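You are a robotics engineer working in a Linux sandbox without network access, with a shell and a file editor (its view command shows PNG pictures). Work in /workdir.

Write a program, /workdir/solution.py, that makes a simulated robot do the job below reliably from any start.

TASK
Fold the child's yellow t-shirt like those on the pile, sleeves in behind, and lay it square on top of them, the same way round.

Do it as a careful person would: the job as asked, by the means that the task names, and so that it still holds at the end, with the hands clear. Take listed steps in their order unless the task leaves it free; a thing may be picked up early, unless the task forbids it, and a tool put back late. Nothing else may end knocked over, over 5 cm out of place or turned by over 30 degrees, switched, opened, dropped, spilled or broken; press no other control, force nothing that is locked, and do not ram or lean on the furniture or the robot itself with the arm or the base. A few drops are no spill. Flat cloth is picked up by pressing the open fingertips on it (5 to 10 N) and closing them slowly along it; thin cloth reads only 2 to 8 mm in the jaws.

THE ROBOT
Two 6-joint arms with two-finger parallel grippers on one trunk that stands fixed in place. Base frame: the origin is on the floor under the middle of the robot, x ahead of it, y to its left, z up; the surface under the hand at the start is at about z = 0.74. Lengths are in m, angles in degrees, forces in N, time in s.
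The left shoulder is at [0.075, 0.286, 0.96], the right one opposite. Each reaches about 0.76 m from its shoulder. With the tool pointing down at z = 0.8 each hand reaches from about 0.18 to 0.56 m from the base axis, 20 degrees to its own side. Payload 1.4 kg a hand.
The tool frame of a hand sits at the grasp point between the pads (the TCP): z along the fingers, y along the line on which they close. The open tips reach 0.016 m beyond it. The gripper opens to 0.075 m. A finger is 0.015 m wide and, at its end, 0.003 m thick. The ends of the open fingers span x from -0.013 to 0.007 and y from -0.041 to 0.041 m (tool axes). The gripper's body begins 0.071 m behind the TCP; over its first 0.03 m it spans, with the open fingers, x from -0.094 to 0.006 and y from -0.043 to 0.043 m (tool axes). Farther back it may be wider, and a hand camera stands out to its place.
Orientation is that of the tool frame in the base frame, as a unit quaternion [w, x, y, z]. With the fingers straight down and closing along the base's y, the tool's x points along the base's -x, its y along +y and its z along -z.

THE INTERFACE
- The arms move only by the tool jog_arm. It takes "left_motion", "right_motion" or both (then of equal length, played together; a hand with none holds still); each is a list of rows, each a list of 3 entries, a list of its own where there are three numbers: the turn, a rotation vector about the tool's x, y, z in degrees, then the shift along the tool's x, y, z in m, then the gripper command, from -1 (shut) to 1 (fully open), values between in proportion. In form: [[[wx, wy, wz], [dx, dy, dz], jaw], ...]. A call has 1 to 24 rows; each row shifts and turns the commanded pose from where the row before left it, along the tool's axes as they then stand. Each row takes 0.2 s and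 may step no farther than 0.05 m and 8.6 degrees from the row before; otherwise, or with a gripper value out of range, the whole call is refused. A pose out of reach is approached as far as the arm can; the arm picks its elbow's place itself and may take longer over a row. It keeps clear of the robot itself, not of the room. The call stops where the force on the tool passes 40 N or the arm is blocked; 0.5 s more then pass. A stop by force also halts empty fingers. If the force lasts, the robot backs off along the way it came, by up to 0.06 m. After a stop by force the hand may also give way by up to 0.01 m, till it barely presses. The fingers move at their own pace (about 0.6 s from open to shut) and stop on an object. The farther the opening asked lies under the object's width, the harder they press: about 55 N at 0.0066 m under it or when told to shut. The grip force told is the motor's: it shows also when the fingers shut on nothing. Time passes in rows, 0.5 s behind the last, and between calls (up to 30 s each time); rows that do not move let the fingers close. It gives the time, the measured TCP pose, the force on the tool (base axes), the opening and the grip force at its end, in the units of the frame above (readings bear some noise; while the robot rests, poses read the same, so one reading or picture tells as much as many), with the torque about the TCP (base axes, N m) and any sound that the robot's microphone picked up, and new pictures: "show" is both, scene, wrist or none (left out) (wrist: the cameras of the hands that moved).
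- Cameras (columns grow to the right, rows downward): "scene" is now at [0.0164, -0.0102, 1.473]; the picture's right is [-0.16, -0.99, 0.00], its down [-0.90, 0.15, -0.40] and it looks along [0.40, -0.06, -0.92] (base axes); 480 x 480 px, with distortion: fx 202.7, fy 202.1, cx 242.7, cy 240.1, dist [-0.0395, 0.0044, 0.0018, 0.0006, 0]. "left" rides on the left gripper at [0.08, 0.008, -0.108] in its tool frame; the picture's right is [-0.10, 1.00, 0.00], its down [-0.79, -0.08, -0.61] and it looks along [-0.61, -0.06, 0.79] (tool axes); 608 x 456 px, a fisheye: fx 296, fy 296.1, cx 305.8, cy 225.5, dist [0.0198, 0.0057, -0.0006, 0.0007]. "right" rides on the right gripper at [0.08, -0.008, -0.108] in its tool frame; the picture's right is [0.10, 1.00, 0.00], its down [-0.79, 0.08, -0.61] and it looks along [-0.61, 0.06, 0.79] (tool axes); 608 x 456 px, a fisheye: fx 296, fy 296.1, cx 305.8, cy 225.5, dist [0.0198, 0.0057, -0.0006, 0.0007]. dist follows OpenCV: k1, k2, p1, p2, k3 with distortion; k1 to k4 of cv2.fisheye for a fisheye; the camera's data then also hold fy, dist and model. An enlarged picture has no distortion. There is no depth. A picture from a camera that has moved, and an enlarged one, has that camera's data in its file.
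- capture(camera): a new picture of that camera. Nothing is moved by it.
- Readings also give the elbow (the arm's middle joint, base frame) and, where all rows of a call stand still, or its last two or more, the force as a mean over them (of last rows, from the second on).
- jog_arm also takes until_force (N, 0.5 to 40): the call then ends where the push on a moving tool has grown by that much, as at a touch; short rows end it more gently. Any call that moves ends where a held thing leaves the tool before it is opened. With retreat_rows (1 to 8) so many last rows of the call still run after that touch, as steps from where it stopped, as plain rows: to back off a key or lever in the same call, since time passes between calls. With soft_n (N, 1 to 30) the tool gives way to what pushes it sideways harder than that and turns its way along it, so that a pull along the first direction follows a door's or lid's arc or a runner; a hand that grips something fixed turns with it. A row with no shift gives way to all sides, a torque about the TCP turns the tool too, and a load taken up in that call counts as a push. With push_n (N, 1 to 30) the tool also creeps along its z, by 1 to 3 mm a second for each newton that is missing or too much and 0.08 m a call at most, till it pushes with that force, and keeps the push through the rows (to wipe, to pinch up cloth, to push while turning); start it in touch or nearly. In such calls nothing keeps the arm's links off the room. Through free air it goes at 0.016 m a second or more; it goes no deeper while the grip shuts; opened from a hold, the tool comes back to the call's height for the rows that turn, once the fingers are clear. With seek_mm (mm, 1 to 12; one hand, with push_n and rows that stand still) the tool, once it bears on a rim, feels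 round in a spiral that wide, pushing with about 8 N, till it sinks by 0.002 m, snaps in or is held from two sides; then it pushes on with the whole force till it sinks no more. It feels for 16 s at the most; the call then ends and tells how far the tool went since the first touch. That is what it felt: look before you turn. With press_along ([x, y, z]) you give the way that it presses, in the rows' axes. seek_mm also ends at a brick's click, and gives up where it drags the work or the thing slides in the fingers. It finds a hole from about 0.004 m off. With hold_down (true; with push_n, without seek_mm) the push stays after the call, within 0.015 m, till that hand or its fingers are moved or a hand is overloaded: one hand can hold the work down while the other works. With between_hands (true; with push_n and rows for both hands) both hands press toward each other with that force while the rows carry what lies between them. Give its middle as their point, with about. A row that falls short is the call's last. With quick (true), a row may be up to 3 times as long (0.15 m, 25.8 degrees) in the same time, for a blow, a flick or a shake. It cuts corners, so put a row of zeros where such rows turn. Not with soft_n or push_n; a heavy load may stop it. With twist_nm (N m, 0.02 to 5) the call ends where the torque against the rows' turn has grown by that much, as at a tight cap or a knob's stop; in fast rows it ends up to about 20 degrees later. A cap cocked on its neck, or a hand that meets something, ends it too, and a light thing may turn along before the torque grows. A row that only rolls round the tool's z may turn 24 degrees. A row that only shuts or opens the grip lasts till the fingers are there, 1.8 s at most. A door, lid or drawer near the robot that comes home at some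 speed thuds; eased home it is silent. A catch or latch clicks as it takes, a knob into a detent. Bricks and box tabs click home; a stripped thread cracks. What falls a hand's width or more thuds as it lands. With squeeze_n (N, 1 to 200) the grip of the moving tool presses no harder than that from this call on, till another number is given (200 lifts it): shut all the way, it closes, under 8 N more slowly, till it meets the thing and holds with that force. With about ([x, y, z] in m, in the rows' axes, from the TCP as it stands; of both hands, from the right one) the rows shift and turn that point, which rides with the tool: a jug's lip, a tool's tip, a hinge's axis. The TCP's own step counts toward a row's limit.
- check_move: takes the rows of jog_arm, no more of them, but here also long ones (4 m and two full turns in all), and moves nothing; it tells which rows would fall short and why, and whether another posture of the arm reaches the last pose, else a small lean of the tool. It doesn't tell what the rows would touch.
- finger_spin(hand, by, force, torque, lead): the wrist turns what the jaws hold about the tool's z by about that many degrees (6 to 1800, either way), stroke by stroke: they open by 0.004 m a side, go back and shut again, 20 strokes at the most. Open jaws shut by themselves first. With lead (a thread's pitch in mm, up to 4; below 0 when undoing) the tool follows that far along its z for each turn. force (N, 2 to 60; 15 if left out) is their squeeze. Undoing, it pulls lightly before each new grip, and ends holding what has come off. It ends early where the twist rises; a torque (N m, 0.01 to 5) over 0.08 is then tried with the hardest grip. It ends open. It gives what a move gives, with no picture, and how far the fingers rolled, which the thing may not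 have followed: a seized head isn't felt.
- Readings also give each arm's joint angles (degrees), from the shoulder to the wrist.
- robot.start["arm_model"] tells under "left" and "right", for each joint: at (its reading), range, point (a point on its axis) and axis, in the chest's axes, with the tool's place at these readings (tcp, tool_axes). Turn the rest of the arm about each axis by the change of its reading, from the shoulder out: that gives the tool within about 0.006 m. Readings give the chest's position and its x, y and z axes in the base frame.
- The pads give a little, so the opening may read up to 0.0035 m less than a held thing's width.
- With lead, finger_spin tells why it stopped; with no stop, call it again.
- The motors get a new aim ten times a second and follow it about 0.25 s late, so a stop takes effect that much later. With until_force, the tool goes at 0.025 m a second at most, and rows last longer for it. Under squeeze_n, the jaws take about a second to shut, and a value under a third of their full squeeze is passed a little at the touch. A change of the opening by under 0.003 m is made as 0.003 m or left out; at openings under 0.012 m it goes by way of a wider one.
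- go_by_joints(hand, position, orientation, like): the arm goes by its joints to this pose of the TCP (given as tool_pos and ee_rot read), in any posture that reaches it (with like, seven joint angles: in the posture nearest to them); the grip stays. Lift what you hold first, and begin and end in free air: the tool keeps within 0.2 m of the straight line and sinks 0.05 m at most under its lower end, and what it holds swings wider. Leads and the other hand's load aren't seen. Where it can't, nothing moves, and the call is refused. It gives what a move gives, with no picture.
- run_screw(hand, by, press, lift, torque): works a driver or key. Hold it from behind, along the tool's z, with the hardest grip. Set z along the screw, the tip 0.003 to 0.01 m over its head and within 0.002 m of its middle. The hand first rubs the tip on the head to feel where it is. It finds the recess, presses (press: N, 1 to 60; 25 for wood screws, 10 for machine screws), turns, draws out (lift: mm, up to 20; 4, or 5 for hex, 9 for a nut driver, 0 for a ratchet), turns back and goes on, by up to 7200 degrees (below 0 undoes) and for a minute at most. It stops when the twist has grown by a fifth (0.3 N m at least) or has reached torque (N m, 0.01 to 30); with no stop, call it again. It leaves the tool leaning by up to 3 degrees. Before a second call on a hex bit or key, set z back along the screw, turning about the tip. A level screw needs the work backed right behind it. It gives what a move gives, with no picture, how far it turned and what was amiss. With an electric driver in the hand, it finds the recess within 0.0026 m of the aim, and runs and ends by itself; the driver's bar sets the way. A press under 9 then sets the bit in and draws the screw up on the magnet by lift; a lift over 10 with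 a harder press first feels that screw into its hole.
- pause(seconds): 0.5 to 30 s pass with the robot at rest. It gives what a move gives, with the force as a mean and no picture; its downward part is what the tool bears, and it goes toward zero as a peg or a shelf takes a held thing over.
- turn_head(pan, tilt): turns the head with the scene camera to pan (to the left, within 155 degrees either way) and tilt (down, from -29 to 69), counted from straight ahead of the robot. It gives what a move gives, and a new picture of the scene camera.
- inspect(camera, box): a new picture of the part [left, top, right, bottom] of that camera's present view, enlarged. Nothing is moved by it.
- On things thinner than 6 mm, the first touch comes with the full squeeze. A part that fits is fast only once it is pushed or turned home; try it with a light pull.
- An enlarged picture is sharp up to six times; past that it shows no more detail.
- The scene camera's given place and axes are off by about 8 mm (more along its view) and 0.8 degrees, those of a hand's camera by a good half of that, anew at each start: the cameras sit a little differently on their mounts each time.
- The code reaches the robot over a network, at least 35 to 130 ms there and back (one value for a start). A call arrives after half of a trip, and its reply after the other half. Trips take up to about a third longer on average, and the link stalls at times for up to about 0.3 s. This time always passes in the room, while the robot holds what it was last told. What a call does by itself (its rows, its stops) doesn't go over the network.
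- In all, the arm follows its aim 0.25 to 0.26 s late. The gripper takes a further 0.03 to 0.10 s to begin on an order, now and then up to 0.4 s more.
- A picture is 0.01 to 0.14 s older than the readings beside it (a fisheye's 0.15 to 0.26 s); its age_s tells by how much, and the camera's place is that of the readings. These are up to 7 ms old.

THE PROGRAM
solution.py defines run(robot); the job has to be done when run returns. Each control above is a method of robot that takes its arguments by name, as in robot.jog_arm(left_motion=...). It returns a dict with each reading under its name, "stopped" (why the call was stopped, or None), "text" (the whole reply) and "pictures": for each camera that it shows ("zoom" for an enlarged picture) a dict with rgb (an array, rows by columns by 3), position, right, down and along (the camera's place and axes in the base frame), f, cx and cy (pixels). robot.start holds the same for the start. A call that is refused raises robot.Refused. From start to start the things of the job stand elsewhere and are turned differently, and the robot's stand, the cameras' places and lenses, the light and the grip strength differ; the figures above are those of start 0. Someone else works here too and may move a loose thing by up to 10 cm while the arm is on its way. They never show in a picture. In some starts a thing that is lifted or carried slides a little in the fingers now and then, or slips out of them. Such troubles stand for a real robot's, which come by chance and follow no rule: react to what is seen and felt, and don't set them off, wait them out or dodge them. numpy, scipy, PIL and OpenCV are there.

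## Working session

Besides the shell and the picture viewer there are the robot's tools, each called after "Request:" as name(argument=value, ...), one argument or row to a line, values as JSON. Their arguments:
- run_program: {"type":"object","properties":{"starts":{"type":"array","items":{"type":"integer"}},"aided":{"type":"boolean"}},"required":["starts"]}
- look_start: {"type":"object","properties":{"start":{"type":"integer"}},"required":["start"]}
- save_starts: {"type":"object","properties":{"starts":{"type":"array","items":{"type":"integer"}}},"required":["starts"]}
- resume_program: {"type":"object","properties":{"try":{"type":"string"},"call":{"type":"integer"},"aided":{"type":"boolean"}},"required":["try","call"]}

Start 0 reads:
time_s: 0.0
left_tool_pos: [0.2645, 0.067, 0.9885]
left_ee_rot: [0.0, 0.004, 1.0, -0.006]
left_force: [-0.9, 0.2, 0.1]
left_moment: [-0.01, 0.02, 0.02]
left_grip_width: 0.075
left_gripper_force: 0.0
left_joint angles: [42.9, 14.8, 0.0, 86.0, 78.9, 89.5, 42.4]
left_elbow: [0.124, 0.2409, 1.2149]
right_tool_pos: [0.3056, -0.1345, 0.9728]
right_ee_rot: [0.001, -0.005, 1.0, 0.005]
right_force: [-0.1, -0.3, -0.4]
right_moment: [0.02, 0.0, -0.01]
right_grip_width: 0.075
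right_gripper_force: 0.0
right_joint angles: [29.5, 13.1, 0.0, 91.5, 75.0, 89.5, 29.0]
right_elbow: [0.129, -0.261, 1.2167]
chest position: [0.0, 0.0001, 0.9601]
chest axes: [[1.0, 0.0, 0.0], [0.0, 1.0, 0.0], [0.0, 0.0, 1.0]]
head pan, tilt: [-9.3, 66.4]
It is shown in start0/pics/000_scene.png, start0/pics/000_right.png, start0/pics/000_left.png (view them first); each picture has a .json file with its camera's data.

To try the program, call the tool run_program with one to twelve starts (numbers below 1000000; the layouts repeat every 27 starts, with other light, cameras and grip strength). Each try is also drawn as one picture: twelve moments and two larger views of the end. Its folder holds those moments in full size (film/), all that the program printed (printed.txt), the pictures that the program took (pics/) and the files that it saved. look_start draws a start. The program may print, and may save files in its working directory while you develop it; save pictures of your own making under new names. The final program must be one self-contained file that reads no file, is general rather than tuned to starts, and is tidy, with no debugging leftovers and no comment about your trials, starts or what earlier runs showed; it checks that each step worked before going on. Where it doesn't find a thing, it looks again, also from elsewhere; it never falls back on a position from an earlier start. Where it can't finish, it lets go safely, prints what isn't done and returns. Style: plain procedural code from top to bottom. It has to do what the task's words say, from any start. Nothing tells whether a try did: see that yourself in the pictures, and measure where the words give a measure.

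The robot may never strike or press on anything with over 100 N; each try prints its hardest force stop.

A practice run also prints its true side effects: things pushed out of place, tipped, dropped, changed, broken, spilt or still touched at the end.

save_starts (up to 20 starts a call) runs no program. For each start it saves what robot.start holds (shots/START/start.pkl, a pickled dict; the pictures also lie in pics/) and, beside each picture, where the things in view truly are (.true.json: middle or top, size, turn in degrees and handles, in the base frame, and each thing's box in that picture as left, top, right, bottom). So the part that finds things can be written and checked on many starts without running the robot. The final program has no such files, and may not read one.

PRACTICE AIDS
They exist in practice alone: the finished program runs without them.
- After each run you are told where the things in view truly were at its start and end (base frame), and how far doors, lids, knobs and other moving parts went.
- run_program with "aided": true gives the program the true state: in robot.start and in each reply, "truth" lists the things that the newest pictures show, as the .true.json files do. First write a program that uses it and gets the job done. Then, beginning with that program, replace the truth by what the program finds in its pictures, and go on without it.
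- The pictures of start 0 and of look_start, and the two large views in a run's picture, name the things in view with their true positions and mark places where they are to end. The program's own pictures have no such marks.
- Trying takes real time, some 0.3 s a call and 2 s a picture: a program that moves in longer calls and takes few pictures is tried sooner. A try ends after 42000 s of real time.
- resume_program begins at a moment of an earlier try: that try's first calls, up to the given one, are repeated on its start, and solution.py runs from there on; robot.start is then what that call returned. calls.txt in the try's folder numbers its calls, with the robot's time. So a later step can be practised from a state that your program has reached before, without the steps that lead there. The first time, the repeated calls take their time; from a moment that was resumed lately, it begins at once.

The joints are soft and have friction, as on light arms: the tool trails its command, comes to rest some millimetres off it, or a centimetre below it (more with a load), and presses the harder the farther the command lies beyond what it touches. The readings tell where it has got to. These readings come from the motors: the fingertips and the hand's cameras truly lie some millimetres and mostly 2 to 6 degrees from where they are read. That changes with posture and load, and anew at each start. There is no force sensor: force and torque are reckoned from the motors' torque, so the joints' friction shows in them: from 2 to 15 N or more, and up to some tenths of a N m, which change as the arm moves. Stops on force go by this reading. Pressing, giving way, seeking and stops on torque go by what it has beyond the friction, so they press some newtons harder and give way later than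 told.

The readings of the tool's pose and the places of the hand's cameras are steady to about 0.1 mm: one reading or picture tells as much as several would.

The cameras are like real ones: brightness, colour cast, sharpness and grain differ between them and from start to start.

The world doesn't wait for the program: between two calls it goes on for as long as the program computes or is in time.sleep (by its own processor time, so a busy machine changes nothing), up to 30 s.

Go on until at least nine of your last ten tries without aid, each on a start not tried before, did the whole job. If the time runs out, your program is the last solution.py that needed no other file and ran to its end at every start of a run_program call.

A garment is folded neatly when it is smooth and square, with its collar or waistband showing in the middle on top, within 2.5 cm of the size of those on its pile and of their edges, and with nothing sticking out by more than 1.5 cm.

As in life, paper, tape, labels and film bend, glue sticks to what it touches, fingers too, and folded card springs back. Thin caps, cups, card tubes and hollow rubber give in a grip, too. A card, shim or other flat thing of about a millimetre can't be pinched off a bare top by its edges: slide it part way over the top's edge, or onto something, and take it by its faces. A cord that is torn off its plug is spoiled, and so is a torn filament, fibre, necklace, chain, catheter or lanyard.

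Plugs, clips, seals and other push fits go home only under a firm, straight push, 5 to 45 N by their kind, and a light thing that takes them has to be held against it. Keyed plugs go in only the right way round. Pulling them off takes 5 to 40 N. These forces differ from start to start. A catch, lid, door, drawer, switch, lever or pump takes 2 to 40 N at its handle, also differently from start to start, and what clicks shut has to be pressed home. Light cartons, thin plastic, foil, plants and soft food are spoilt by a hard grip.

```bash
cd /workdir; ls -laR . | head -50; cat start0/pics/*.json; nproc; free -g; python3 -c "import cv2, numpy, scipy; print(cv2.__version__, numpy.__version__, scipy.__version__)"; pip list 2>/dev/null
```

```text
.:
total 16
drwxr-xr-x  4 agent agent 4096 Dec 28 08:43 .
drwxr-xr-x 22 root  root  4096 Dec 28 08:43 ..
drwxr-xr-x  2 agent agent 4096 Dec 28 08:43 pics
drwxr-xr-x  3 agent agent 4096 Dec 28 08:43 start0

./pics:
total 8
drwxr-xr-x 2 agent agent 4096 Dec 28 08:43 .
drwxr-xr-x 4 agent agent 4096 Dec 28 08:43 ..

./start0:
total 12
drwxr-xr-x 3 agent agent 4096 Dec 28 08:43 .
drwxr-xr-x 4 agent agent 4096 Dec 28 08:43 ..
drwxr-xr-x 2 agent agent 4096 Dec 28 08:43 pics

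./start0/pics:
total 1080
drwxr-xr-x 2 agent agent   4096 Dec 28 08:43 .
drwxr-xr-x 3 agent agent   4096 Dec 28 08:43 ..
-rw-r--r-- 1 agent agent    275 Jan  1  1970 000_left.json
-rw-r--r-- 1 agent agent 382308 Jan  1  1970 000_left.png
-rw-r--r-- 1 agent agent    273 Jan  1  1970 000_right.json
-rw-r--r-- 1 agent agent 364452 Jan  1  1970 000_right.png
-rw-r--r-- 1 agent agent    275 Jan  1  1970 000_scene.json
-rw-r--r-- 1 agent agent 334095 Jan  1  1970 000_scene.png
{"position": [0.1846, 0.0772, 1.0979], "right": [0.1078, 0.9941, -0.0122], "down": [0.7872, -0.0778, 0.6117], "along": [0.6072, -0.0755, -0.791], "f": 296.0, "cx": 305.8, "cy": 225.5, "fy": 296.1, "dist": [0.0198, 0.0057, -0.0006, 0.0007], "model": "fisheye", "age_s": 0.254}{"position": [0.2253, -0.1442, 1.0802], "right": [-0.1063, 0.9943, 0.0097], "down": [0.7858, 0.078, 0.6136], "along": [0.6093, 0.0729, -0.7895], "f": 296.0, "cx": 305.8, "cy": 225.5, "fy": 296.1, "dist": [0.0198, 0.0057, -0.0006, 0.0007], "model": "fisheye", "age_s": 0.23}{"position": [0.0164, -0.0102, 1.473], "right": [-0.1614, -0.9869, 0.0], "down": [-0.904, 0.1478, -0.4011], "along": [0.3959, -0.0647, -0.916], "f": 202.7, "cx": 242.7, "cy": 240.1, "fy": 202.1, "dist": [-0.0395, 0.0044, 0.0018, 0.0006, 0], "model": "radial", "age_s": 0.037}2
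               total        used        free      shared  buff/cache   available
Mem:               3           0           3           0           0           3
Swap:              0           0           0
4.12.0 2.3.5 1.16.1
```

View /workdir/start0/pics/000_scene.png

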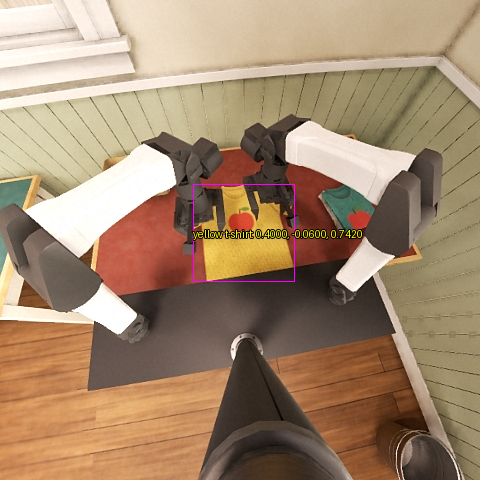

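View /workdir/start0/pics/000_right.png

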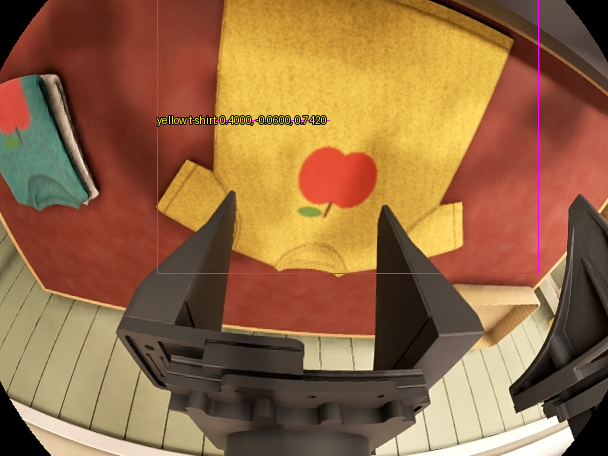

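View /workdir/start0/pics/000_left.png

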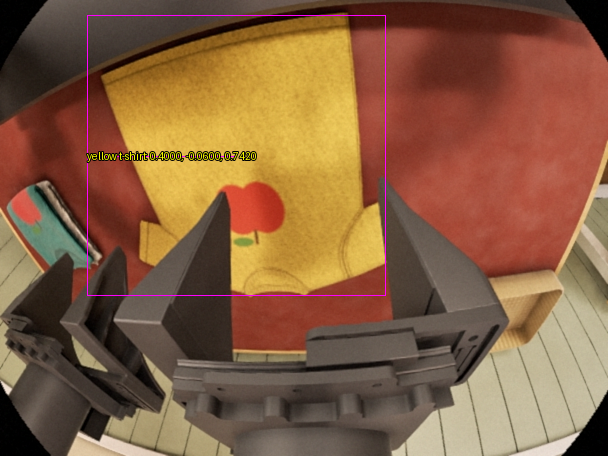

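Request:
save_starts(
  starts=[0,1,2,3,4,5,6,7,8,9,10,11,12,13,14,15,16,17,18,19],
)

```text
shots/0: start.pkl, pics/000_scene.true.json, pics/000_right.true.json, pics/000_left.true.json
shots/1: start.pkl, pics/000_scene.true.json, pics/000_right.true.json, pics/000_left.true.json
shots/2: start.pkl, pics/000_scene.true.json, pics/000_right.true.json, pics/000_left.true.json
shots/3: start.pkl, pics/000_scene.true.json, pics/000_right.true.json, pics/000_left.true.json
shots/4: start.pkl, pics/000_scene.true.json, pics/000_right.true.json, pics/000_left.true.json
shots/5: start.pkl, pics/000_scene.true.json, pics/000_right.true.json, pics/000_left.true.json
shots/6: start.pkl, pics/000_scene.true.json, pics/000_right.true.json, pics/000_left.true.json
shots/7: start.pkl, pics/000_scene.true.json, pics/000_right.true.json, pics/000_left.true.json
shots/8: start.pkl, pics/000_scene.true.json, pics/000_right.true.json, pics/000_left.true.json
shots/9: start.pkl, pics/000_scene.true.json, pics/000_right.true.json, pics/000_left.true.json
shots/10: start.pkl, pics/000_scene.true.json, pics/000_right.true.json, pics/000_left.true.json
shots/11: start.pkl, pics/000_scene.true.json, pics/000_right.true.json, pics/000_left.true.json
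shots/12: start.pkl, pics/000_scene.true.json, pics/000_right.true.json, pics/000_left.true.json
shots/13: start.pkl, pics/000_scene.true.json, pics/000_right.true.json, pics/000_left.true.json
shots/14: start.pkl, pics/000_scene.true.json, pics/000_right.true.json, pics/000_left.true.json
shots/15: start.pkl, pics/000_scene.true.json, pics/000_right.true.json, pics/000_left.true.json
shots/16: start.pkl, pics/000_scene.true.json, pics/000_right.true.json, pics/000_left.true.json
shots/17: start.pkl, pics/000_scene.true.json, pics/000_right.true.json, pics/000_left.true.json
shots/18: start.pkl, pics/000_scene.true.json, pics/000_right.true.json, pics/000_left.true.json
shots/19: start.pkl, pics/000_scene.true.json, pics/000_right.true.json, pics/000_left.true.json
```

Request:
look_start(
  start=1,
)

```text
time_s: 0.0
left_tool_pos: [0.286, 0.1732, 1.0228]
left_ee_rot: [0.002, 0.004, 1.0, -0.004]
left_force: [-0.5, 0.0, -0.1]
left_moment: [-0.04, 0.04, -0.01]
left_grip_width: 0.075
left_gripper_force: 0.1
left_joint angles: [25.0, 6.0, 0.0, 88.5, 85.1, 89.6, 24.5]
left_elbow: [0.1029, 0.28, 1.2229]
right_tool_pos: [0.27, -0.0467, 0.9523]
right_ee_rot: [0.003, -0.006, 1.0, 0.001]
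right_force: [-0.5, 0.1, -0.1]
right_moment: [0.0, -0.02, 0.0]
right_grip_width: 0.075
right_gripper_force: 0.1
right_joint angles: [45.1, 19.0, 0.0, 88.5, 72.1, 90.2, 44.4]
right_elbow: [0.1348, -0.2251, 1.21]
chest position: [0.0001, -0.0001, 0.96]
chest axes: [[1.0, 0.0, 0.0], [0.0, 1.0, 0.0], [0.0, 0.0, 1.0]]
head pan, tilt: [2.6, 66.7]
pictures: runs/002_start1/pics/000_scene.png, runs/002_start1/pics/000_right.png, runs/002_start1/pics/000_left.png
```

Request:
save_starts(
  starts=[20,21,22,23,24,25,26,27,28,29,30,54,81],
)

```text
shots/20: start.pkl, pics/000_scene.true.json, pics/000_right.true.json, pics/000_left.true.json
shots/21: start.pkl, pics/000_scene.true.json, pics/000_right.true.json, pics/000_left.true.json
shots/22: start.pkl, pics/000_scene.true.json, pics/000_right.true.json, pics/000_left.true.json
shots/23: start.pkl, pics/000_scene.true.json, pics/000_right.true.json, pics/000_left.true.json
shots/24: start.pkl, pics/000_scene.true.json, pics/000_right.true.json, pics/000_left.true.json
shots/25: start.pkl, pics/000_scene.true.json, pics/000_right.true.json, pics/000_left.true.json
shots/26: start.pkl, pics/000_scene.true.json, pics/000_right.true.json, pics/000_left.true.json
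shots/27: start.pkl, pics/000_scene.true.json, pics/000_right.true.json, pics/000_left.true.json
shots/28: start.pkl, pics/000_scene.true.json, pics/000_right.true.json, pics/000_left.true.json
shots/29: start.pkl, pics/000_scene.true.json, pics/000_right.true.json, pics/000_left.true.json
shots/30: start.pkl, pics/000_scene.true.json, pics/000_right.true.json, pics/000_left.true.json
shots/54: start.pkl, pics/000_scene.true.json, pics/000_right.true.json, pics/000_left.true.json
shots/81: start.pkl, pics/000_scene.true.json, pics/000_right.true.json, pics/000_left.true.json
```

```bash
cd /workdir; ls shots/0 shots/0/pics; for i in 0 1 2; do cat shots/$i/pics/000_scene.true.json; echo; done; python3 -c "
import pickle
d=pickle.load(open('shots/0/start.pkl','rb'))
for k,v in d.items():
    if k=='pictures':
        for c,p in v.items(): print(c,{a:(b if a!='rgb' else b.shape) for a,b in p.items()})
    else: print(k,v)
"
```

```text
shots/0:
pics
start.pkl

shots/0/pics:
000_left.json
000_left.png
000_left.true.json
000_right.json
000_right.png
000_right.true.json
000_scene.json
000_scene.png
000_scene.true.json
{"time_s": 0.0, "things": [{"name": "yellow t-shirt", "centre": [0.4, -0.06, 0.742], "corners": [[0.169, 0.107, 0.742], [0.168, -0.226, 0.742], [0.514, -0.313, 0.743], [0.515, 0.192, 0.743]], "top_z": 0.748, "own_corners": [[0.169, 0.107, 0.742], [0.168, -0.226, 0.742], [0.514, -0.313, 0.743], [0.515, 0.192, 0.743]], "lies_open": 1.0, "neck": [0.603, -0.06, 0.742], "box": [193, 184, 294, 281]}]}
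{"time_s": 0.0, "things": [{"name": "yellow t-shirt", "centre": [0.452, 0.035, 0.742], "corners": [[0.216, -0.125, 0.742], [0.559, -0.22, 0.743], [0.574, 0.284, 0.743], [0.225, 0.208, 0.742]], "top_z": 0.75, "own_corners": [[0.225, 0.208, 0.742], [0.216, -0.125, 0.742], [0.559, -0.22, 0.743], [0.574, 0.284, 0.743]], "lies_open": 1.0, "neck": [0.655, 0.029, 0.742], "box": [169, 157, 311, 277]}, {"name": "folded teal t-shirt", "centre": [0.369, -0.398, 0.771], "size": [0.189, 0.229, 0.021], "yaw": -93.0, "tilt": 0, "foot_top_z": [0.761, 0.782], "box": [341, 199, 397, 265]}, {"name": "folded white t-shirt", "centre": [0.379, -0.398, 0.75], "size": [0.189, 0.229, 0.021], "yaw": -96.0, "tilt": 0, "foot_top_z": [0.738, 0.762], "box": [338, 201, 387, 266]}]}
{"time_s": 0.0, "things": [{"name": "yellow t-shirt", "centre": [0.499, -0.017, 0.742], "corners": [[0.258, -0.17, 0.742], [0.599, -0.276, 0.743], [0.628, 0.228, 0.743], [0.277, 0.162, 0.742]], "top_z": 0.748, "own_corners": [[0.277, 0.162, 0.742], [0.258, -0.17, 0.742], [0.599, -0.276, 0.743], [0.628, 0.228, 0.743]], "lies_open": 1.0, "neck": [0.702, -0.029, 0.742], "box": [165, 162, 285, 267]}]}
stopped None
text time_s: 0.0
left_tool_pos: [0.2645, 0.067, 0.9885]
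left_ee_rot: [0.0, 0.004, 1.0, -0.006]
left_force: [-0.9, 0.2, 0.1]
left_moment: [-0.01, 0.02, 0.02]
left_grip_width: 0.075
left_gripper_force: 0.0
left_joint angles: [42.9, 14.8, 0.0, 86.0, 78.9, 89.5, 42.4]
left_elbow: [0.124, 0.2409, 1.2149]
right_tool_pos: [0.3056, -0.1345, 0.9728]
right_ee_rot: [0.001, -0.005, 1.0, 0.005]
right_force: [-0.1, -0.3, -0.4]
right_moment: [0.02, 0.0, -0.01]
right_grip_width: 0.075
right_gripper_force: 0.0
right_joint angles: [29.5, 13.1, 0.0, 91.5, 75.0, 89.5, 29.0]
right_elbow: [0.129, -0.261, 1.2167]
chest position: [0.0, 0.0001, 0.9601]
chest axes: [[1.0, 0.0, 0.0], [0.0, 1.0, 0.0], [0.0, 0.0, 1.0]]
head pan, tilt: [-9.3, 66.4]
time_s 0.0
left_tool_pos [0.2645, 0.067, 0.9885]
left_ee_rot [0.0, 0.004, 1.0, -0.006]
left_force [-0.9, 0.2, 0.1]
left_moment [-0.01, 0.02, 0.02]
left_grip_width 0.075
left_gripper_force 0.0
left_joint angles [42.9, 14.8, 0.0, 86.0, 78.9, 89.5, 42.4]
left_elbow [0.124, 0.2409, 1.2149]
right_tool_pos [0.3056, -0.1345, 0.9728]
right_ee_rot [0.001, -0.005, 1.0, 0.005]
right_force [-0.1, -0.3, -0.4]
right_moment [0.02, 0.0, -0.01]
right_grip_width 0.075
right_gripper_force 0.0
right_joint angles [29.5, 13.1, 0.0, 91.5, 75.0, 89.5, 29.0]
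right_elbow [0.129, -0.261, 1.2167]
chest position [0.0, 0.0001, 0.9601]
chest axes [[1.0, 0.0, 0.0], [0.0, 1.0, 0.0], [0.0, 0.0, 1.0]]
head pan, tilt [-9.3, 66.4]
scene {'position': array([ 0.0164, -0.0102,  1.473 ]), 'right': array([-0.1614, -0.9869,  0.    ]), 'down': array([-0.904 ,  0.1478, -0.4011]), 'along': array([ 0.3959, -0.0647, -0.916 ]), 'f': 202.7, 'cx': 242.7, 'cy': 240.1, 'fy': 202.1, 'dist': array([-0.0395,  0.0044,  0.0018,  0.0006,  0.    ]), 'model': 'radial', 'age_s': 0.037, 'rgb': (480, 480, 3)}
right {'position': array([ 0.2253, -0.1442,  1.0802]), 'right': array([-0.1063,  0.9943,  0.0097]), 'down': array([0.7858, 0.078 , 0.6136]), 'along': array([ 0.6093,  0.0729, -0.7895]), 'f': 296.0, 'cx': 305.8, 'cy': 225.5, 'fy': 296.1, 'dist': array([ 0.0198,  0.0057, -0.0006,  0.0007]), 'model': 'fisheye', 'age_s': 0.23, 'rgb': (456, 608, 3)}
left {'position': array([0.1846, 0.0772, 1.0979]), 'right': array([ 0.1078,  0.9941, -0.0122]), 'down': array([ 0.7872, -0.0778,  0.6117]), 'along': array([ 0.6072, -0.0755, -0.791 ]), 'f': 296.0, 'cx': 305.8, 'cy': 225.5, 'fy': 296.1, 'dist': array([ 0.0198,  0.0057, -0.0006,  0.0007]), 'model': 'fisheye', 'age_s': 0.254, 'rgb': (456, 608, 3)}
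arm_model {'left': {'at': [42.94, 14.76, 0.0, 85.96, 78.86, 89.48, 42.41], 'range': [[-148.0, 173.0], [-88.0, 118.0], [0.0, 0.0], [2.0, 175.0], [-88.0, 88.0], [2.0, 178.0], [-118.0, 118.0]], 'point': [[0.06, 0.3, -0.0409], [0.0746, 0.2864, 0.0], [0.0746, 0.2864, 0.0], [0.1239, 0.2405, 0.2553], [0.3082, 0.0689, 0.2687], [0.3376, 0.0417, 0.195], [0.3086, 0.0682, 0.1594]], 'axis': [[0.0, 0.0, -1.0], [0.6813, 0.732, 0.0], [0.0, 0.0, 0.0], [0.6813, 0.732, 0.0], [0.6813, 0.732, 0.0], [0.732, -0.6812, 0.0073], [0.0009, 0.0117, 0.9999]], 'slides': [False, False, False, False, False, False, False], 'tcp': [0.2645, 0.0671, 0.0284], 'tool_axes': [[-1.0, 0.0094, 0.0008], [0.0094, 0.9999, -0.0117], [-0.0009, -0.0117, -0.9999]]}, 'right': {'at': [29.55, 13.11, 0.0, 91.54, 74.98, 89.54, 28.98], 'range': [[-148.0, 173.0], [-88.0, 118.0], [0.0, 0.0], [2.0, 175.0], [-88.0, 88.0], [2.0, 178.0], [-118.0, 118.0]], 'point': [[0.06, -0.3, -0.0409], [0.0774, -0.2901, 0.0], [0.0774, -0.2901, 0.0], [0.1295, -0.2606, 0.2571], [0.3489, -0.1362, 0.2532], [0.3837, -0.1165, 0.1795], [0.3494, -0.1356, 0.1439]], 'axis': [[0.0, 0.0, 1.0], [-0.4931, 0.87, 0.0], [0.0, 0.0, 0.0], [-0.4931, 0.87, 0.0], [-0.4931, 0.87, 0.0], [-0.8699, -0.4931, -0.0065], [0.0017, 0.0102, -0.9999]], 'slides': [False, False, False, False, False, False, False], 'tcp': [0.3056, -0.1347, 0.0128], 'tool_axes': [[-1.0, -0.0099, -0.0018], [-0.0099, 0.9999, 0.0102], [0.0017, 0.0102, -0.9999]]}}
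```

```bash
cd /workdir; cat > tools_list.py <<'E'
import json,pickle,numpy as np
for i in list(range(31))+[54,81]:
    T={}
    for c in ['scene','left','right']:
        for t in json.load(open(f'shots/{i}/pics/000_{c}.true.json'))['things']: T[t['name']]=t
    d=pickle.load(open(f'shots/{i}/start.pkl','rb'))
    s=f'{i:2d} '
    for n,t in T.items():
        if n=='yellow t-shirt':
            c=np.array(t['centre']);nk=np.array(t['neck']);o=np.array(t['own_corners'])
            s+=f"Y c={t['centre']} ang={np.degrees(np.arctan2(*(nk-c)[1::-1])):.1f} hem={np.linalg.norm(o[0]-o[1]):.3f} span={np.linalg.norm(o[2]-o[3]):.3f} L={np.linalg.norm(nk-(o[0]+o[1])/2):.3f}"
        else: s+=f"\n      {n} {t.get('centre')} {t.get('size')} {t.get('yaw')} {t.get('foot_top_z')}"
    print(s, d['head pan, tilt'])
E
python3 tools_list.py
python3 -c "
from PIL import Image
for k in range(3):
  W=Image.new('RGB',(480*3,480*3))
  for j in range(9):
    W.paste(Image.open(f'shots/{k*9+j}/pics/000_scene.png'),(480*(j%3),480*(j//3)))
  W.save(f'/tmp/m{k}.png')
"
```

```text
 0 Y c=[0.4, -0.06, 0.742] ang=0.0 hem=0.333 span=0.505 L=0.435 [-9.3, 66.4]
 1 Y c=[0.452, 0.035, 0.742] ang=-1.7 hem=0.333 span=0.504 L=0.435
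      folded teal t-shirt [0.369, -0.398, 0.771] [0.189, 0.229, 0.021] -93.0 [0.761, 0.782]
      folded white t-shirt [0.379, -0.398, 0.75] [0.189, 0.229, 0.021] -96.0 [0.738, 0.762] [2.6, 66.7]
 2 Y c=[0.499, -0.017, 0.742] ang=-3.4 hem=0.333 span=0.505 L=0.435 [-9.6, 64.7]
 3 Y c=[0.488, -0.017, 0.742] ang=0.6 hem=0.333 span=0.505 L=0.435
      folded teal t-shirt [0.354, -0.462, 0.771] [0.189, 0.229, 0.021] -87.0 [0.761, 0.782]
      folded white t-shirt [0.365, -0.457, 0.75] [0.189, 0.229, 0.021] -90.0 [0.738, 0.762] [4.6, 65.1]
 4 Y c=[0.421, -0.012, 0.742] ang=-1.4 hem=0.333 span=0.504 L=0.435
      folded teal t-shirt [0.422, -0.437, 0.771] [0.189, 0.229, 0.021] -105.0 [0.761, 0.782]
      folded white t-shirt [0.432, -0.436, 0.75] [0.189, 0.229, 0.021] -108.0 [0.738, 0.762] [-2.0, 67.6]
 5 Y c=[0.438, -0.013, 0.742] ang=4.2 hem=0.333 span=0.504 L=0.434
      folded teal t-shirt [0.441, -0.393, 0.771] [0.189, 0.229, 0.021] -65.0 [0.761, 0.782]
      folded white t-shirt [0.448, -0.387, 0.75] [0.189, 0.229, 0.021] -68.0 [0.738, 0.762] [-2.7, 62.3]
 6 Y c=[0.461, -0.007, 0.742] ang=1.4 hem=0.333 span=0.504 L=0.434
      folded teal t-shirt [0.361, -0.462, 0.771] [0.189, 0.229, 0.021] -101.0 [0.761, 0.782]
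      folded white t-shirt [0.371, -0.463, 0.75] [0.189, 0.229, 0.021] -104.0 [0.738, 0.762] [-4.5, 65.5]
 7 Y c=[0.466, -0.05, 0.742] ang=-0.6 hem=0.332 span=0.504 L=0.435
      folded teal t-shirt [0.389, -0.471, 0.771] [0.189, 0.229, 0.021] -88.0 [0.761, 0.782]
      folded white t-shirt [0.399, -0.467, 0.75] [0.189, 0.229, 0.021] -91.0 [0.738, 0.762] [-7.9, 63.5]
 8 Y c=[0.451, 0.041, 0.742] ang=3.4 hem=0.333 span=0.505 L=0.434
      folded teal t-shirt [0.35, -0.418, 0.771] [0.189, 0.229, 0.021] -79.0 [0.761, 0.782]
      folded white t-shirt [0.361, -0.406, 0.75] [0.189, 0.229, 0.021] -82.0 [0.738, 0.762] [7.9, 62.9]
 9 Y c=[0.429, 0.023, 0.742] ang=1.7 hem=0.333 span=0.505 L=0.435
      folded teal t-shirt [0.392, -0.407, 0.771] [0.189, 0.229, 0.021] -94.0 [0.761, 0.782]
      folded white t-shirt [0.402, -0.408, 0.75] [0.189, 0.229, 0.021] -97.0 [0.738, 0.762] [5.9, 68.0]
10 Y c=[0.556, 0.097, 0.742] ang=2.5 hem=0.332 span=0.504 L=0.434
      folded teal t-shirt [0.554, -0.328, 0.771] [0.189, 0.229, 0.021] -111.0 [0.761, 0.782]
      folded white t-shirt [0.563, -0.325, 0.75] [0.189, 0.229, 0.021] -114.0 [0.738, 0.762] [10.5, 60.2]
11 Y c=[0.444, -0.122, 0.742] ang=0.8 hem=0.333 span=0.505 L=0.435
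      folded teal t-shirt [0.414, -0.578, 0.771] [0.189, 0.229, 0.021] -70.0 [0.761, 0.782]
      folded white t-shirt [0.423, -0.569, 0.75] [0.189, 0.229, 0.021] -72.0 [0.738, 0.762] [-21.2, 66.0]
12 Y c=[0.419, -0.058, 0.742] ang=-4.5 hem=0.332 span=0.505 L=0.434
      folded teal t-shirt [0.321, -0.515, 0.771] [0.189, 0.229, 0.021] -104.0 [0.761, 0.782]
      folded white t-shirt [0.331, -0.515, 0.75] [0.189, 0.229, 0.021] -106.0 [0.738, 0.762] [-11.9, 62.9]
13 Y c=[0.511, -0.014, 0.742] ang=-1.7 hem=0.332 span=0.504 L=0.435
      folded teal t-shirt [0.418, -0.441, 0.771] [0.189, 0.229, 0.021] -101.0 [0.761, 0.782]
      folded white t-shirt [0.428, -0.443, 0.75] [0.189, 0.229, 0.021] -104.0 [0.738, 0.762] [-3.0, 63.9]
14 Y c=[0.443, 0.071, 0.742] ang=-1.7 hem=0.333 span=0.505 L=0.434
      folded teal t-shirt [0.434, -0.3, 0.771] [0.189, 0.229, 0.021] -87.0 [0.761, 0.782]
      folded white t-shirt [0.445, -0.294, 0.75] [0.189, 0.229, 0.021] -90.0 [0.738, 0.762] [7.1, 59.5]
15 Y c=[0.489, -0.133, 0.742] ang=-0.3 hem=0.333 span=0.504 L=0.435
      folded teal t-shirt [0.378, -0.508, 0.771] [0.189, 0.229, 0.021] -97.0 [0.761, 0.782]
      folded white t-shirt [0.388, -0.512, 0.75] [0.189, 0.229, 0.021] -100.0 [0.738, 0.762] [-26.6, 60.3]
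16 Y c=[0.496, -0.105, 0.742] ang=-0.3 hem=0.333 span=0.505 L=0.435
      folded teal t-shirt [0.443, -0.538, 0.771] [0.189, 0.229, 0.021] -94.0 [0.761, 0.782]
      folded white t-shirt [0.453, -0.539, 0.75] [0.189, 0.229, 0.021] -97.0 [0.738, 0.762] [-18.6, 62.2]
17 Y c=[0.509, -0.107, 0.742] ang=-4.5 hem=0.333 span=0.505 L=0.434
      folded teal t-shirt [0.529, -0.51, 0.771] [0.189, 0.229, 0.021] -82.0 [0.761, 0.782]
      folded white t-shirt [0.54, -0.5, 0.75] [0.189, 0.229, 0.021] -84.0 [0.738, 0.762] [-19.4, 60.3]
18 Y c=[0.512, -0.112, 0.742] ang=-2.3 hem=0.333 span=0.505 L=0.434
      folded teal t-shirt [0.532, -0.52, 0.771] [0.189, 0.229, 0.021] -110.0 [0.761, 0.782]
      folded white t-shirt [0.541, -0.518, 0.75] [0.189, 0.229, 0.021] -112.0 [0.738, 0.762] [-19.3, 64.2]
19 Y c=[0.477, 0.081, 0.742] ang=0.8 hem=0.332 span=0.504 L=0.435
      folded teal t-shirt [0.538, -0.354, 0.771] [0.189, 0.229, 0.021] -65.0 [0.761, 0.782]
      folded white t-shirt [0.545, -0.348, 0.75] [0.189, 0.229, 0.021] -68.0 [0.738, 0.762] [13.8, 64.8]
20 Y c=[0.436, -0.069, 0.742] ang=-0.3 hem=0.333 span=0.505 L=0.435
      folded teal t-shirt [0.367, -0.455, 0.771] [0.189, 0.229, 0.021] -95.0 [0.761, 0.782]
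      folded white t-shirt [0.377, -0.457, 0.75] [0.189, 0.229, 0.021] -98.0 [0.738, 0.762] [-14.9, 66.2]
21 Y c=[0.421, -0.022, 0.742] ang=3.7 hem=0.333 span=0.504 L=0.434
      folded teal t-shirt [0.333, -0.381, 0.771] [0.189, 0.229, 0.021] -83.0 [0.761, 0.782]
      folded white t-shirt [0.345, -0.372, 0.75] [0.189, 0.229, 0.021] -86.0 [0.738, 0.762] [-9.3, 69.3]
22 Y c=[0.446, -0.074, 0.742] ang=-2.8 hem=0.332 span=0.505 L=0.435
      folded teal t-shirt [0.365, -0.42, 0.771] [0.189, 0.229, 0.021] -113.0 [0.761, 0.782]
      folded white t-shirt [0.374, -0.415, 0.75] [0.189, 0.229, 0.021] -116.0 [0.738, 0.762] [-12.0, 66.6]
23 Y c=[0.484, 0.096, 0.742] ang=-2.0 hem=0.332 span=0.504 L=0.435
      folded teal t-shirt [0.366, -0.262, 0.771] [0.189, 0.229, 0.021] -80.0 [0.761, 0.782]
      folded white t-shirt [0.377, -0.25, 0.75] [0.189, 0.229, 0.021] -83.0 [0.738, 0.762] [20.1, 66.7]
24 Y c=[0.409, -0.022, 0.742] ang=1.4 hem=0.332 span=0.504 L=0.434
      folded teal t-shirt [0.411, -0.443, 0.771] [0.189, 0.229, 0.021] -114.0 [0.761, 0.782]
      folded white t-shirt [0.42, -0.438, 0.75] [0.189, 0.229, 0.021] -116.0 [0.738, 0.762] [1.4, 63.8]
25 Y c=[0.449, 0.034, 0.742] ang=-2.3 hem=0.333 span=0.505 L=0.435
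      folded teal t-shirt [0.377, -0.387, 0.771] [0.189, 0.229, 0.021] -113.0 [0.761, 0.782]
      folded white t-shirt [0.386, -0.383, 0.75] [0.189, 0.229, 0.021] -115.0 [0.738, 0.762] [11.5, 62.0]
26 Y c=[0.416, -0.076, 0.742] ang=0.6 hem=0.333 span=0.505 L=0.435
      folded teal t-shirt [0.474, -0.469, 0.771] [0.189, 0.229, 0.021] -115.0 [0.761, 0.782]
      folded white t-shirt [0.482, -0.465, 0.75] [0.189, 0.229, 0.021] -118.0 [0.738, 0.762] [-14.2, 65.5]
27 Y c=[0.4, -0.06, 0.742] ang=0.0 hem=0.333 span=0.505 L=0.435
      folded teal t-shirt [0.407, -0.523, 0.771] [0.189, 0.229, 0.021] -80.0 [0.761, 0.782]
      folded white t-shirt [0.418, -0.511, 0.75] [0.189, 0.229, 0.021] -83.0 [0.738, 0.762] [-11.2, 66.2]
28 Y c=[0.452, 0.035, 0.742] ang=-1.7 hem=0.333 span=0.504 L=0.435
      folded teal t-shirt [0.369, -0.397, 0.771] [0.189, 0.229, 0.021] -93.0 [0.761, 0.782]
      folded white t-shirt [0.379, -0.397, 0.75] [0.189, 0.229, 0.021] -96.0 [0.738, 0.762] [9.3, 67.5]
29 Y c=[0.499, -0.017, 0.742] ang=-3.4 hem=0.333 span=0.505 L=0.435
      folded teal t-shirt [0.431, -0.464, 0.771] [0.189, 0.229, 0.021] -61.0 [0.761, 0.782]
      folded white t-shirt [0.438, -0.46, 0.75] [0.189, 0.229, 0.021] -64.0 [0.738, 0.762] [-7.1, 65.2]
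30 Y c=[0.488, -0.017, 0.742] ang=0.6 hem=0.333 span=0.505 L=0.435
      folded teal t-shirt [0.354, -0.462, 0.771] [0.189, 0.229, 0.021] -87.0 [0.761, 0.782]
      folded white t-shirt [0.365, -0.457, 0.75] [0.189, 0.229, 0.021] -90.0 [0.738, 0.762] [-3.3, 64.7]
54 Y c=[0.4, -0.06, 0.742] ang=0.0 hem=0.333 span=0.505 L=0.435
      folded teal t-shirt [0.407, -0.523, 0.771] [0.189, 0.229, 0.021] -80.0 [0.761, 0.782]
      folded white t-shirt [0.418, -0.511, 0.75] [0.189, 0.229, 0.021] -83.0 [0.738, 0.762] [-11.8, 66.8]
81 Y c=[0.4, -0.06, 0.742] ang=0.0 hem=0.333 span=0.505 L=0.435
      folded teal t-shirt [0.407, -0.523, 0.771] [0.189, 0.229, 0.021] -80.0 [0.761, 0.782]
      folded white t-shirt [0.418, -0.511, 0.75] [0.189, 0.229, 0.021] -83.0 [0.738, 0.762] [-8.1, 65.8]
```

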